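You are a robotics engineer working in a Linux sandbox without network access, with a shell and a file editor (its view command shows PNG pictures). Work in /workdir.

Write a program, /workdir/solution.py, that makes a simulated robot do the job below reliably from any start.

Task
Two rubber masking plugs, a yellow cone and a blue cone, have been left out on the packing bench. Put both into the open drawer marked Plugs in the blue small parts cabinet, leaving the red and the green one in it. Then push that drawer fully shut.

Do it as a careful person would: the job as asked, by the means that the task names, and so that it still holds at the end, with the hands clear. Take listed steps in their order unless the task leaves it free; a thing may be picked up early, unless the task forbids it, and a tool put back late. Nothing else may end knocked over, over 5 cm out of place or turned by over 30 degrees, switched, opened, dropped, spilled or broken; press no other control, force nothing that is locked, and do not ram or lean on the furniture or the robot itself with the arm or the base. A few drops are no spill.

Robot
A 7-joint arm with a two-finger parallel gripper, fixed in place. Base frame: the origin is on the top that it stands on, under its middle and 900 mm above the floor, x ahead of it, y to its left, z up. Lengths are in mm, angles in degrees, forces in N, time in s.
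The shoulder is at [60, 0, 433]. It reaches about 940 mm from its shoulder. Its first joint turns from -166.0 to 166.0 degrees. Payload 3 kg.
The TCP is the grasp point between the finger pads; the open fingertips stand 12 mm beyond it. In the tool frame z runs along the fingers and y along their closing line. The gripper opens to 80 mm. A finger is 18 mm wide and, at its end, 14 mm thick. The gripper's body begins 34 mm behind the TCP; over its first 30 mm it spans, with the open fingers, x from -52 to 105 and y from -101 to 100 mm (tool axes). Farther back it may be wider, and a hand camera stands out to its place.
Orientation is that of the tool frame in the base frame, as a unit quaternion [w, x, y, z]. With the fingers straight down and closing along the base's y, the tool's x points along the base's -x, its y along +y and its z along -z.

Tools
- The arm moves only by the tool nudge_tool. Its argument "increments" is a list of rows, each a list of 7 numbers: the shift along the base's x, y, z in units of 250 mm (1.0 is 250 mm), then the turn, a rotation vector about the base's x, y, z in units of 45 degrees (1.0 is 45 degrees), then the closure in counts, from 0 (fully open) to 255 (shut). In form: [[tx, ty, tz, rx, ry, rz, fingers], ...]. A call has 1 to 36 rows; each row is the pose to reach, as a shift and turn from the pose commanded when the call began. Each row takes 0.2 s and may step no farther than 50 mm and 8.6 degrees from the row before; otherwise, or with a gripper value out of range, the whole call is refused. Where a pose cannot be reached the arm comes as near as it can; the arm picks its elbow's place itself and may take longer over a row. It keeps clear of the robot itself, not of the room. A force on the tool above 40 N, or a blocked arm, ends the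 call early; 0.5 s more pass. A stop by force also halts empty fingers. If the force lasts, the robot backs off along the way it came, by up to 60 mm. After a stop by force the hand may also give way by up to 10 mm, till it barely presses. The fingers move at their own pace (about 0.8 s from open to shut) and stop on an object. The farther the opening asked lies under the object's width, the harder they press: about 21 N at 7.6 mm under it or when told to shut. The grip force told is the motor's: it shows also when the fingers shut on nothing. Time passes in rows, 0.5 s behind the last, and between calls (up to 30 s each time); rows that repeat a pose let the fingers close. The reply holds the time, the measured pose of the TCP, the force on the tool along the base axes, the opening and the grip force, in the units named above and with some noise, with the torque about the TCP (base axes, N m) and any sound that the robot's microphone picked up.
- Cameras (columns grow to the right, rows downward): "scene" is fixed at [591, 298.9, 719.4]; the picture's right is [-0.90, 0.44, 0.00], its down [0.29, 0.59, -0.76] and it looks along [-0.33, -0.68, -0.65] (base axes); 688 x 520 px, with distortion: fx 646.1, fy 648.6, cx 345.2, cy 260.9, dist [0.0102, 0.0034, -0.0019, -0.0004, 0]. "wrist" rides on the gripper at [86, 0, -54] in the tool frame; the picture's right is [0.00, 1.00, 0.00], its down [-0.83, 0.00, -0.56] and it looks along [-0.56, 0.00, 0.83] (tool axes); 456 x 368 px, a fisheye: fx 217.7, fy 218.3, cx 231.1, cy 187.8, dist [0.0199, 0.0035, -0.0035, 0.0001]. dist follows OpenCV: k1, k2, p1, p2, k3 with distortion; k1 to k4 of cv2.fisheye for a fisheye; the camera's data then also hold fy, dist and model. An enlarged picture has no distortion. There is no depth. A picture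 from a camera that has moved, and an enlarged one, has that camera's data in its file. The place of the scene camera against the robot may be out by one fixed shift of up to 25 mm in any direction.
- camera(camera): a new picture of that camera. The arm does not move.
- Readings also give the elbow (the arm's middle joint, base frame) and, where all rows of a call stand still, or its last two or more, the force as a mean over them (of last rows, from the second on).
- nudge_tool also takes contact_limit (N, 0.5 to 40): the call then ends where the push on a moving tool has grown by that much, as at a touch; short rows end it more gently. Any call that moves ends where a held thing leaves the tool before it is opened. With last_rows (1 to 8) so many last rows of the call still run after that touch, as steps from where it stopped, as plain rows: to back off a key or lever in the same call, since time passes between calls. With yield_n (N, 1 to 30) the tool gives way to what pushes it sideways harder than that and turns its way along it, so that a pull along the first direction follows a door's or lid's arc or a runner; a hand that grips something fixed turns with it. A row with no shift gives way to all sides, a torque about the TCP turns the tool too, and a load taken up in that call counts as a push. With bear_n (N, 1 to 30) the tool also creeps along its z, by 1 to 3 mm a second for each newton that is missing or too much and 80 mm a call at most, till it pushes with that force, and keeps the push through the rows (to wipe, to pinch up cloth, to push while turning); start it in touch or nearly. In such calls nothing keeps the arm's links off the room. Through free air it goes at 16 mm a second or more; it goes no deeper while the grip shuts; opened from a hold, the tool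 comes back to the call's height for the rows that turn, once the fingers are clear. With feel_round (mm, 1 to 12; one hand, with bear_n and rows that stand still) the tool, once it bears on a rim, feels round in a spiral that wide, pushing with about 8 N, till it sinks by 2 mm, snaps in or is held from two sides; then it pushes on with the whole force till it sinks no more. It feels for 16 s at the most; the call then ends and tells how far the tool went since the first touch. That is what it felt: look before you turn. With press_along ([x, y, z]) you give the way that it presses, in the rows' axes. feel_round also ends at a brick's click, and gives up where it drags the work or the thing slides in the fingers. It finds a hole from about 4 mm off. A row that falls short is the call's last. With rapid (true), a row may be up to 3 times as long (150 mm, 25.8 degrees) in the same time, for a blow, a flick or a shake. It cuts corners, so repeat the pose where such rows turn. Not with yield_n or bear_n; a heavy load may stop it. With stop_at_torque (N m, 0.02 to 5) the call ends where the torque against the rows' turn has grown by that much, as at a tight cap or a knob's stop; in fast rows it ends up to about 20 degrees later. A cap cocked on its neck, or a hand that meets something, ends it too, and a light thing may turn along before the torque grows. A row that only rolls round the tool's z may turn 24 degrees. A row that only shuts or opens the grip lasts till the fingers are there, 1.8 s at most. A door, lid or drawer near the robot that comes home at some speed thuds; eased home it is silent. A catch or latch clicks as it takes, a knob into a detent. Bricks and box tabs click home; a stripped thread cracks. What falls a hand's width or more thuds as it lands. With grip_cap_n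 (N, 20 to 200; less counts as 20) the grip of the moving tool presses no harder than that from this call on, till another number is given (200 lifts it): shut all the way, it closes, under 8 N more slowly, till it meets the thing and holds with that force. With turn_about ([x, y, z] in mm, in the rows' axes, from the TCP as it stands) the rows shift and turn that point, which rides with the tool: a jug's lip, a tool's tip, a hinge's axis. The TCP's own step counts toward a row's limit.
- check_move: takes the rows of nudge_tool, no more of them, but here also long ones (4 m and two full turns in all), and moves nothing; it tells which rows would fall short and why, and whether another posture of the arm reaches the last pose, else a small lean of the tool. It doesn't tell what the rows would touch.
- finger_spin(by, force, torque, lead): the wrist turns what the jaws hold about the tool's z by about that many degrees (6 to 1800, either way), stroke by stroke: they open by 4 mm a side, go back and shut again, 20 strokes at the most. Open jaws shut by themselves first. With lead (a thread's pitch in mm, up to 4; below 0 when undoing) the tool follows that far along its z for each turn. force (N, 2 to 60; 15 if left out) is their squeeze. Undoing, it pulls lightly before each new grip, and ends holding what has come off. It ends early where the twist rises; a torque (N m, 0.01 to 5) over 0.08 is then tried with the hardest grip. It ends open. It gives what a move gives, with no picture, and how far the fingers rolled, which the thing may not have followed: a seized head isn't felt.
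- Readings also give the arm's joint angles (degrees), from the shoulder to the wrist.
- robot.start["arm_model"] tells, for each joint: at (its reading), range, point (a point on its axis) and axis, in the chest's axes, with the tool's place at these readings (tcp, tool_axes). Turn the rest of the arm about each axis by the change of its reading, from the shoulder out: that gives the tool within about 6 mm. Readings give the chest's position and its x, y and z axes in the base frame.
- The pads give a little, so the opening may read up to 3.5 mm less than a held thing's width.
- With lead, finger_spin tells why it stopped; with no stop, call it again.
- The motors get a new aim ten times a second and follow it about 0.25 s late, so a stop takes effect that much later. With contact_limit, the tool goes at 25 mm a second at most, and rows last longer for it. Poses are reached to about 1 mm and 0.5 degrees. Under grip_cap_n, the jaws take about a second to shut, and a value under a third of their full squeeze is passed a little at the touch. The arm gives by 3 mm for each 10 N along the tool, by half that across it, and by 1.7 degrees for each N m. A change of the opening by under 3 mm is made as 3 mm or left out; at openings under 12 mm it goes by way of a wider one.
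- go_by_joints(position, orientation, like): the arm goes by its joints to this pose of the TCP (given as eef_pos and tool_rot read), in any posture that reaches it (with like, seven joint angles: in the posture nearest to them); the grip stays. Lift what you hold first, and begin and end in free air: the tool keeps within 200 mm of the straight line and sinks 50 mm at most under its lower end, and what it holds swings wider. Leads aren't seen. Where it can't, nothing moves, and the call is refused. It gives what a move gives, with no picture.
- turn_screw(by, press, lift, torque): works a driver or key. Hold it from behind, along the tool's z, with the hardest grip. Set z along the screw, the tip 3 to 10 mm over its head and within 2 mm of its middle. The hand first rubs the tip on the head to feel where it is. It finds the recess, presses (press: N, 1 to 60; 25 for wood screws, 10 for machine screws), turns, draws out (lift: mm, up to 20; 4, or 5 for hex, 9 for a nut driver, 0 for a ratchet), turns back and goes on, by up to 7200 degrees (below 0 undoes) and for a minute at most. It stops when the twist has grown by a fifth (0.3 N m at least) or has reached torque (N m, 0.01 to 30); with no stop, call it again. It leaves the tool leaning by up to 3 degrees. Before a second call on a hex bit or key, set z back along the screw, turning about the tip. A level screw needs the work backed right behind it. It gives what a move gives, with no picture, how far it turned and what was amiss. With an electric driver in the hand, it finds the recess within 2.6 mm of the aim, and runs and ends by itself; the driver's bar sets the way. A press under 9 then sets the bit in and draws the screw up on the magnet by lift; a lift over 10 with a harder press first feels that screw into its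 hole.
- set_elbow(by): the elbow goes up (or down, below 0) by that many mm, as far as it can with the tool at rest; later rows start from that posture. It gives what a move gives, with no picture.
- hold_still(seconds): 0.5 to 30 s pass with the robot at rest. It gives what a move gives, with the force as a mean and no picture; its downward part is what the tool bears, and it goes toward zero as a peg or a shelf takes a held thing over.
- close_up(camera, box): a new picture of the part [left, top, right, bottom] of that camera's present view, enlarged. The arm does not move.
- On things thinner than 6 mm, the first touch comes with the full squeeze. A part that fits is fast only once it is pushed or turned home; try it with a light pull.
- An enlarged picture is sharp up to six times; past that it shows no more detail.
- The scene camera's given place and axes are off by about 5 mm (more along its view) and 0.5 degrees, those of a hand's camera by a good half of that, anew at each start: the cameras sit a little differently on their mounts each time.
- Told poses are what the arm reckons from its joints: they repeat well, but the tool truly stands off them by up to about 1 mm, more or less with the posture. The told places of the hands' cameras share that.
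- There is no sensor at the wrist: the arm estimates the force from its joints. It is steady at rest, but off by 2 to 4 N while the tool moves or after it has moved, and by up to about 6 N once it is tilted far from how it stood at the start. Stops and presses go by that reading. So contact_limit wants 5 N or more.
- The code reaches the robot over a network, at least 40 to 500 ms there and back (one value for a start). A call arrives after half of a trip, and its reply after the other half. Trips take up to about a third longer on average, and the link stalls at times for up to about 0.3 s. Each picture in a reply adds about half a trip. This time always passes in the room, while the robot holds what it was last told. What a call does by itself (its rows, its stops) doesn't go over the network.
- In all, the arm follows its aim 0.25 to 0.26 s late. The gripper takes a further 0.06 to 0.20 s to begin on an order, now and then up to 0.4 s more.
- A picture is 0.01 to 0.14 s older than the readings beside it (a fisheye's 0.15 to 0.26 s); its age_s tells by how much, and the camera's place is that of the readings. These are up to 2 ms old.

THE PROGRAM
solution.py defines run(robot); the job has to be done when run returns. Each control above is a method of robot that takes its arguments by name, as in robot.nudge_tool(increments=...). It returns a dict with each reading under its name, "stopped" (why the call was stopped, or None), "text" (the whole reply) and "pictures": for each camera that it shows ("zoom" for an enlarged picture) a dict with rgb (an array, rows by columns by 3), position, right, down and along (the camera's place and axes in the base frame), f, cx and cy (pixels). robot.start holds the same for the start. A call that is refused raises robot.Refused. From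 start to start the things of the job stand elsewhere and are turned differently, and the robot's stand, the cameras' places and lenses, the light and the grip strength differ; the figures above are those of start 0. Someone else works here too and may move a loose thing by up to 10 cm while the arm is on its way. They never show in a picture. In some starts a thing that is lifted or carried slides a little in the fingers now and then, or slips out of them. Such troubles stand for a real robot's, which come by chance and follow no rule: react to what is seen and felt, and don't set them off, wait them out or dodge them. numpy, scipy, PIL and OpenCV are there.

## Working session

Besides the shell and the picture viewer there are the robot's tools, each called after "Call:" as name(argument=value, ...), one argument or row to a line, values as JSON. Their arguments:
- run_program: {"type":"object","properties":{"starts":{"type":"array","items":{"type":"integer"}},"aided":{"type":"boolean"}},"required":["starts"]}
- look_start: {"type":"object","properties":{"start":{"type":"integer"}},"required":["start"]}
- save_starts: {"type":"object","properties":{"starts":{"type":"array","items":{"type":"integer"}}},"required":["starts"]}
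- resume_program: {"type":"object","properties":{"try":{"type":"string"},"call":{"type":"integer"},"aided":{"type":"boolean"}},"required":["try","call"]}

Start 0 reads:
t: 0.0
eef_pos: [305.8, -368.0, 412.0]
tool_rot: [0.0, 0.0, 1.0, 0.0]
force: [0.0, 0.0, 0.0]
wrist_torque: [0.0, 0.0, 0.0]
grip_width: 80.0
grasp_force: 0.1
joint angles: [-54.0, -16.8, -2.1, 139.8, -0.8, 56.9, -55.7]
elbow: [49.9, 8.0, 759.0]
chest position: [-0.2, -0.1, 432.9]
chest axes: [[1.0, 0.0, 0.0], [0.0, 1.0, 0.0], [0.0, 0.0, 1.0]]
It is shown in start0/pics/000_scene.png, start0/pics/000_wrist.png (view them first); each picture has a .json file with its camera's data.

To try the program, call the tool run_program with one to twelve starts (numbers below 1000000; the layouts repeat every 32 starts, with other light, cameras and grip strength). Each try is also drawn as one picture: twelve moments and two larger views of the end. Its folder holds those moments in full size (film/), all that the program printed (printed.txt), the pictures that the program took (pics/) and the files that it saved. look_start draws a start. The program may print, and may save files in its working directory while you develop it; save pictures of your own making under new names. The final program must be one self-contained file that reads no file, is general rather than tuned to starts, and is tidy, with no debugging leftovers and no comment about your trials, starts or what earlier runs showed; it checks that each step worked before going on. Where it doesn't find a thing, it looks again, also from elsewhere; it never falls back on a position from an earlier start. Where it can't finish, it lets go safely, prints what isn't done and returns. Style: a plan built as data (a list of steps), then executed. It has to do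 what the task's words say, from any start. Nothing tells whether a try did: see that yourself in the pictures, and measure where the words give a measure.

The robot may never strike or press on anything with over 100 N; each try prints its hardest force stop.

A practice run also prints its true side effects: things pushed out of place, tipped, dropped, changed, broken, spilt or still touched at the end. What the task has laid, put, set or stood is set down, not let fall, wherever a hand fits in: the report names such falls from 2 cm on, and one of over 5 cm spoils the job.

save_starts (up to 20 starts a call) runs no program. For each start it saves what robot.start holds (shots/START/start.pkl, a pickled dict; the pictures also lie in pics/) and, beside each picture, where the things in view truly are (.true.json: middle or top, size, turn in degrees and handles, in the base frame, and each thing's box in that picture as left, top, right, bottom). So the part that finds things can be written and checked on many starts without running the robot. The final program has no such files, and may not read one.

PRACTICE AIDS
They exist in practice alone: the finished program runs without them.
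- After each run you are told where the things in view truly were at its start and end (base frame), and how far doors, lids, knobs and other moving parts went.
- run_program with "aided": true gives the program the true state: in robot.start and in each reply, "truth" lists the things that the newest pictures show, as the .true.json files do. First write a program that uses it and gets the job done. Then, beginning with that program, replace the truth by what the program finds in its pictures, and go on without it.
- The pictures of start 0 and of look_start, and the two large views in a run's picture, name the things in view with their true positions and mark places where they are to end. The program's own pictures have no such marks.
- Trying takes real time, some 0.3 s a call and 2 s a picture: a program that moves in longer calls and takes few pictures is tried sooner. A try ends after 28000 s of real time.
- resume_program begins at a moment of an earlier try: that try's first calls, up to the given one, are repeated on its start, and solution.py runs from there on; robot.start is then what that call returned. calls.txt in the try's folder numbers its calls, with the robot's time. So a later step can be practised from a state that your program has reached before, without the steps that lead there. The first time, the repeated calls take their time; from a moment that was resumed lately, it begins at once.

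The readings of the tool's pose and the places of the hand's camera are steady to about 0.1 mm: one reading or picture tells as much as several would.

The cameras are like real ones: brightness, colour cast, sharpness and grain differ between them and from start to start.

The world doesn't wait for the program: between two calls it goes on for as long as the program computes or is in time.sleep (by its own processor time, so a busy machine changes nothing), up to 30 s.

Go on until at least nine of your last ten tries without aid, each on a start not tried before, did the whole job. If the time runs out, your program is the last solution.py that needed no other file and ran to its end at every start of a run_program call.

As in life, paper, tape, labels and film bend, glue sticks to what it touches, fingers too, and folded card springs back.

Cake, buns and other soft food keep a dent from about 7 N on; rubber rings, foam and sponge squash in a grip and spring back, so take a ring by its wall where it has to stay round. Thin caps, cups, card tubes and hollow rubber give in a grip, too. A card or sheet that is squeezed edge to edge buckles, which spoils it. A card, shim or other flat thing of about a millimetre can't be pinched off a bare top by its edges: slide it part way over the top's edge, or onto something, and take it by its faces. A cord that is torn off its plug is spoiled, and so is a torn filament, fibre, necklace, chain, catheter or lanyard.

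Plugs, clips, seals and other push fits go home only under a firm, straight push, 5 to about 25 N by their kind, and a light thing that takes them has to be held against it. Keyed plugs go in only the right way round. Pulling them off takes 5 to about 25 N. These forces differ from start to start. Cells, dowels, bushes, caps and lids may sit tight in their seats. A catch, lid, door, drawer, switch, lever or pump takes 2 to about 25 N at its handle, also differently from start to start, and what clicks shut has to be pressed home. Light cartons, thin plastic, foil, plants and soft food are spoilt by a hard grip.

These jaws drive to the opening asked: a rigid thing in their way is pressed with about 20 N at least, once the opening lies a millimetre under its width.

```bash
cd /workdir; ls -laR . | head -50; cat start0/pics/*.json; nproc; free -g; python3 -c "import cv2, numpy, scipy; print(cv2.__version__, numpy.__version__, scipy.__version__)"
```

```text
.:
total 16
drwxr-xr-x  4 agent agent 4096 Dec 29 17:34 .
drwxr-xr-x 22 root  root  4096 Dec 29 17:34 ..
drwxr-xr-x  2 agent agent 4096 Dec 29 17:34 pics
drwxr-xr-x  3 agent agent 4096 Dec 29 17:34 start0

./pics:
total 8
drwxr-xr-x 2 agent agent 4096 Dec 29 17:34 .
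drwxr-xr-x 4 agent agent 4096 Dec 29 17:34 ..

./start0:
total 12
drwxr-xr-x 3 agent agent 4096 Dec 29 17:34 .
drwxr-xr-x 4 agent agent 4096 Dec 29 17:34 ..
drwxr-xr-x 2 agent agent 4096 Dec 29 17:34 pics

./start0/pics:
total 752
drwxr-xr-x 2 agent agent   4096 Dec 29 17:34 .
drwxr-xr-x 3 agent agent   4096 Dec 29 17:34 ..
-rw-r--r-- 1 agent agent    273 Jan  1  1970 000_scene.json
-rw-r--r-- 1 agent agent 562459 Jan  1  1970 000_scene.png
-rw-r--r-- 1 agent agent    270 Jan  1  1970 000_wrist.json
-rw-r--r-- 1 agent agent 187694 Jan  1  1970 000_wrist.png
{"position": [591.0, 298.9, 719.4], "right": [-0.8972, 0.4415, 0.0], "down": [0.2889, 0.5871, -0.7562], "along": [-0.3339, -0.6785, -0.6544], "f": 646.1, "cx": 345.2, "cy": 260.9, "fy": 648.6, "dist": [0.0102, 0.0034, -0.0019, -0.0004, 0], "model": "radial", "age_s": 0.04}{"position": [220.1, -367.0, 465.8], "right": [0.0002, 1.0, -0.0018], "down": [0.8266, 0.0008, 0.5629], "along": [0.5629, -0.0016, -0.8266], "f": 217.7, "cx": 231.1, "cy": 187.8, "fy": 218.3, "dist": [0.0199, 0.0035, -0.0035, 0.0001], "model": "fisheye", "age_s": 0.173}2
               total        used        free      shared  buff/cache   available
Mem:               3           0           3           0           0           3
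Swap:              0           0           0
4.12.0 2.3.5 1.16.1
```

View /workdir/start0/pics/000_scene.png

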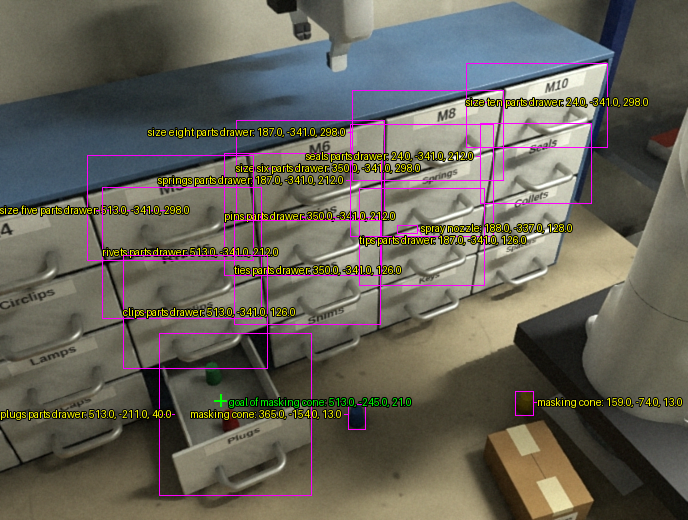

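View /workdir/start0/pics/000_wrist.png

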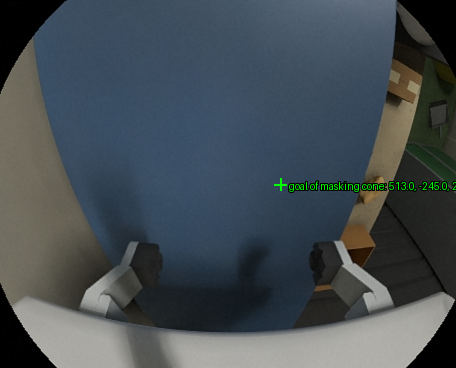

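Call:
save_starts(
  starts=[0,1,2,3,4,5,6,7,8,9,10,11,12,13,14,15],
)

```text
shots/0: start.pkl, pics/000_scene.true.json, pics/000_wrist.true.json
shots/1: start.pkl, pics/000_scene.true.json, pics/000_wrist.true.json
shots/2: start.pkl, pics/000_scene.true.json, pics/000_wrist.true.json
shots/3: start.pkl, pics/000_scene.true.json, pics/000_wrist.true.json
shots/4: start.pkl, pics/000_scene.true.json, pics/000_wrist.true.json
shots/5: start.pkl, pics/000_scene.true.json, pics/000_wrist.true.json
shots/6: start.pkl, pics/000_scene.true.json, pics/000_wrist.true.json
shots/7: start.pkl, pics/000_scene.true.json, pics/000_wrist.true.json
shots/8: start.pkl, pics/000_scene.true.json, pics/000_wrist.true.json
shots/9: start.pkl, pics/000_scene.true.json, pics/000_wrist.true.json
shots/10: start.pkl, pics/000_scene.true.json, pics/000_wrist.true.json
shots/11: start.pkl, pics/000_scene.true.json, pics/000_wrist.true.json
shots/12: start.pkl, pics/000_scene.true.json, pics/000_wrist.true.json
shots/13: start.pkl, pics/000_scene.true.json, pics/000_wrist.true.json
shots/14: start.pkl, pics/000_scene.true.json, pics/000_wrist.true.json
shots/15: start.pkl, pics/000_scene.true.json, pics/000_wrist.true.json
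```

```bash
cd /workdir; ls -R shots/0; python3 -c "
import pickle,json
s=pickle.load(open('shots/0/start.pkl','rb'))
for k,v in s.items():
    if k=='pictures':
        for c,p in v.items():
            print(c,{a:(b if a!='rgb' else b.shape) for a,b in p.items()})
    else: print(k,':',v)
"; python3 -c "
import json
for t in json.load(open('/workdir/shots/0/pics/000_scene.true.json')) : print(t)
"; cat shots/0/pics/000_scene.true.json | head -c 6000
```

```text
shots/0:
pics
start.pkl

shots/0/pics:
000_scene.json
000_scene.png
000_scene.true.json
000_wrist.json
000_wrist.png
000_wrist.true.json
stopped : None
text : t: 0.0
eef_pos: [305.8, -368.0, 412.0]
tool_rot: [0.0, 0.0, 1.0, 0.0]
force: [0.0, 0.0, 0.0]
wrist_torque: [0.0, 0.0, 0.0]
grip_width: 80.0
grasp_force: 0.1
joint angles: [-54.0, -16.8, -2.1, 139.8, -0.8, 56.9, -55.7]
elbow: [49.9, 8.0, 759.0]
chest position: [-0.2, -0.1, 432.9]
chest axes: [[1.0, 0.0, 0.0], [0.0, 1.0, 0.0], [0.0, 0.0, 1.0]]
t : 0.0
eef_pos : [305.8, -368.0, 412.0]
tool_rot : [0.0, 0.0, 1.0, 0.0]
force : [0.0, 0.0, 0.0]
wrist_torque : [0.0, 0.0, 0.0]
grip_width : 80.0
grasp_force : 0.1
joint angles : [-54.0, -16.8, -2.1, 139.8, -0.8, 56.9, -55.7]
elbow : [49.9, 8.0, 759.0]
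chest position : [-0.2, -0.1, 432.9]
chest axes : [[1.0, 0.0, 0.0], [0.0, 1.0, 0.0], [0.0, 0.0, 1.0]]
scene {'position': array([591. , 298.9, 719.4]), 'right': array([-0.8972,  0.4415,  0.    ]), 'down': array([ 0.2889,  0.5871, -0.7562]), 'along': array([-0.3339, -0.6785, -0.6544]), 'f': 646.1, 'cx': 345.2, 'cy': 260.9, 'fy': 648.6, 'dist': array([ 0.0102,  0.0034, -0.0019, -0.0004,  0.    ]), 'model': 'radial', 'age_s': 0.04, 'rgb': (520, 688, 3)}
wrist {'position': array([ 220.1, -367. ,  465.8]), 'right': array([ 2.0e-04,  1.0e+00, -1.8e-03]), 'down': array([8.266e-01, 8.000e-04, 5.629e-01]), 'along': array([ 0.5629, -0.0016, -0.8266]), 'f': 217.7, 'cx': 231.1, 'cy': 187.8, 'fy': 218.3, 'dist': array([ 0.0199,  0.0035, -0.0035,  0.0001]), 'model': 'fisheye', 'age_s': 0.173, 'rgb': (368, 456, 3)}
arm_model : {'at': [-54.05, -16.78, -2.12, 139.83, -0.76, 56.93, -55.67], 'range': [[-164.0, 164.0], [-99.0, 99.0], [-164.0, 164.0], [6.0, 174.0], [-164.0, 164.0], [-33.0, 179.0], [-209.0, 119.0]], 'point': [[60.0, 0.0, 0.0], [60.0, 0.0, 0.0], [6.4, 73.8, 302.6], [50.3, 8.2, 326.4], [256.3, -295.4, 186.0], [256.3, -295.4, 186.0], [305.9, -368.1, 79.1]], 'axis': [[0.0, 0.0, 1.0], [0.8095, 0.5871, 0.0], [-0.1695, 0.2337, 0.9574], [0.8297, 0.5581, 0.0107], [0.4726, -0.6922, -0.5455], [0.8257, 0.5641, -0.0005], [-0.0003, -0.0004, -1.0]], 'slides': [False, False, False, False, False, False, False], 'tcp': [305.9, -368.1, -20.9], 'tool_axes': [[-1.0, -0.0001, 0.0003], [-0.0001, 1.0, -0.0004], [-0.0003, -0.0004, -1.0]]}
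time_s
things
{"time_s": 0.0, "things": [{"name": "masking cone", "centre": [159.0, -74.0, 13.0], "size": [22.0, 22.0, 26.0], "yaw": -170.0, "tilt": 0, "foot_top_z": [0.0, 26.0], "box": [515, 391, 533, 415]}, {"name": "parts plugs", "top": [513.0, -245.0, 21.0], "size": [100.0, 170.0], "yaw": 180.0}, {"name": "masking cone", "centre": [365.0, -154.0, 13.0], "size": [22.0, 22.0, 26.0], "yaw": 130.0, "tilt": 0, "foot_top_z": [0.0, 26.0], "box": [348, 404, 365, 429]}, {"name": "plugs parts drawer", "centre": [513.0, -211.0, 40.0], "handles": [[513.0, -112.0, 39.0]], "moves": "slides", "axis": [0.0, 1.0, 0.0], "now": 130.0, "shut_open": [0.0, 152.0], "box": [159, 333, 311, 495]}, {"name": "size six parts drawer", "centre": [350.0, -341.0, 298.0], "handles": [[350.0, -242.0, 297.0]], "moves": "slides", "axis": [0.0, 1.0, 0.0], "now": 0.0, "shut_open": [0.0, 152.0], "box": [236, 120, 384, 217]}, {"name": "size eight parts drawer", "centre": [187.0, -341.0, 298.0], "handles": [[187.0, -242.0, 297.0]], "moves": "slides", "axis": [0.0, 1.0, 0.0], "now": 0.0, "shut_open": [0.0, 152.0], "box": [352, 90, 503, 180]}, {"name": "pins parts drawer", "centre": [350.0, -341.0, 212.0], "handles": [[350.0, -242.0, 211.0]], "moves": "slides", "axis": [0.0, 1.0, 0.0], "now": 0.0, "shut_open": [0.0, 152.0], "box": [224, 153, 381, 275]}, {"name": "springs parts drawer", "centre": [187.0, -341.0, 212.0], "handles": [[187.0, -242.0, 211.0]], "moves": "slides", "axis": [0.0, 1.0, 0.0], "now": 0.0, "shut_open": [0.0, 152.0], "box": [350, 124, 493, 236]}, {"name": "size five parts drawer", "centre": [513.0, -341.0, 298.0], "handles": [[513.0, -242.0, 297.0]], "moves": "slides", "axis": [0.0, 1.0, 0.0], "now": 0.0, "shut_open": [0.0, 152.0], "box": [87, 155, 253, 260]}, {"name": "rivets parts drawer",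 "centre": [513.0, -341.0, 212.0], "handles": [[513.0, -242.0, 211.0]], "moves": "slides", "axis": [0.0, 1.0, 0.0], "now": 0.0, "shut_open": [0.0, 152.0], "box": [102, 187, 261, 318]}, {"name": "ties parts drawer", "centre": [350.0, -341.0, 126.0], "handles": [[350.0, -242.0, 125.0]], "moves": "slides", "axis": [0.0, 1.0, 0.0], "now": 0.0, "shut_open": [0.0, 152.0], "box": [234, 220, 380, 324]}, {"name": "size ten parts drawer", "centre": [24.0, -341.0, 298.0], "handles": [[24.0, -242.0, 297.0]], "moves": "slides", "axis": [0.0, 1.0, 0.0], "now": 0.0, "shut_open": [0.0, 152.0], "box": [466, 63, 607, 147]}, {"name": "tips parts drawer", "centre": [187.0, -341.0, 126.0], "handles": [[187.0, -242.0, 125.0]], "moves": "slides", "axis": [0.0, 1.0, 0.0], "now": 0.0, "shut_open": [0.0, 152.0], "box": [359, 188, 484, 285]}, {"name": "spray nozzle", "centre": [188.0, -337.0, 128.0], "size": [34.0, 29.0, 42.0], "yaw": 168.0, "tilt": 0, "foot_top_z": [107.0, 149.0], "box": [397, 225, 417, 233]}, {"name": "seals parts drawer", "centre": [24.0, -341.0, 212.0], "handles": [[24.0, -242.0, 211.0]], "moves": "slides", "axis": [0.0, 1.0, 0.0], "now": 0.0, "shut_open": [0.0, 152.0], "box": [480, 123, 591, 203]}, {"name": "clips parts drawer", "centre": [513.0, -341.0, 126.0], "handles": [[513.0, -242.0, 125.0]], "moves": "slides", "axis": [0.0, 1.0, 0.0], "now": 0.0, "shut_open": [0.0, 152.0], "box": [123, 255, 267, 368]}]}
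```

Call:
save_starts(
  starts=[16,17,18,19,20,21],
)

```text
shots/16: start.pkl, pics/000_scene.true.json, pics/000_wrist.true.json
shots/17: start.pkl, pics/000_scene.true.json, pics/000_wrist.true.json
shots/18: start.pkl, pics/000_scene.true.json, pics/000_wrist.true.json
shots/19: start.pkl, pics/000_scene.true.json, pics/000_wrist.true.json
shots/20: start.pkl, pics/000_scene.true.json, pics/000_wrist.true.json
shots/21: start.pkl, pics/000_scene.true.json, pics/000_wrist.true.json
```

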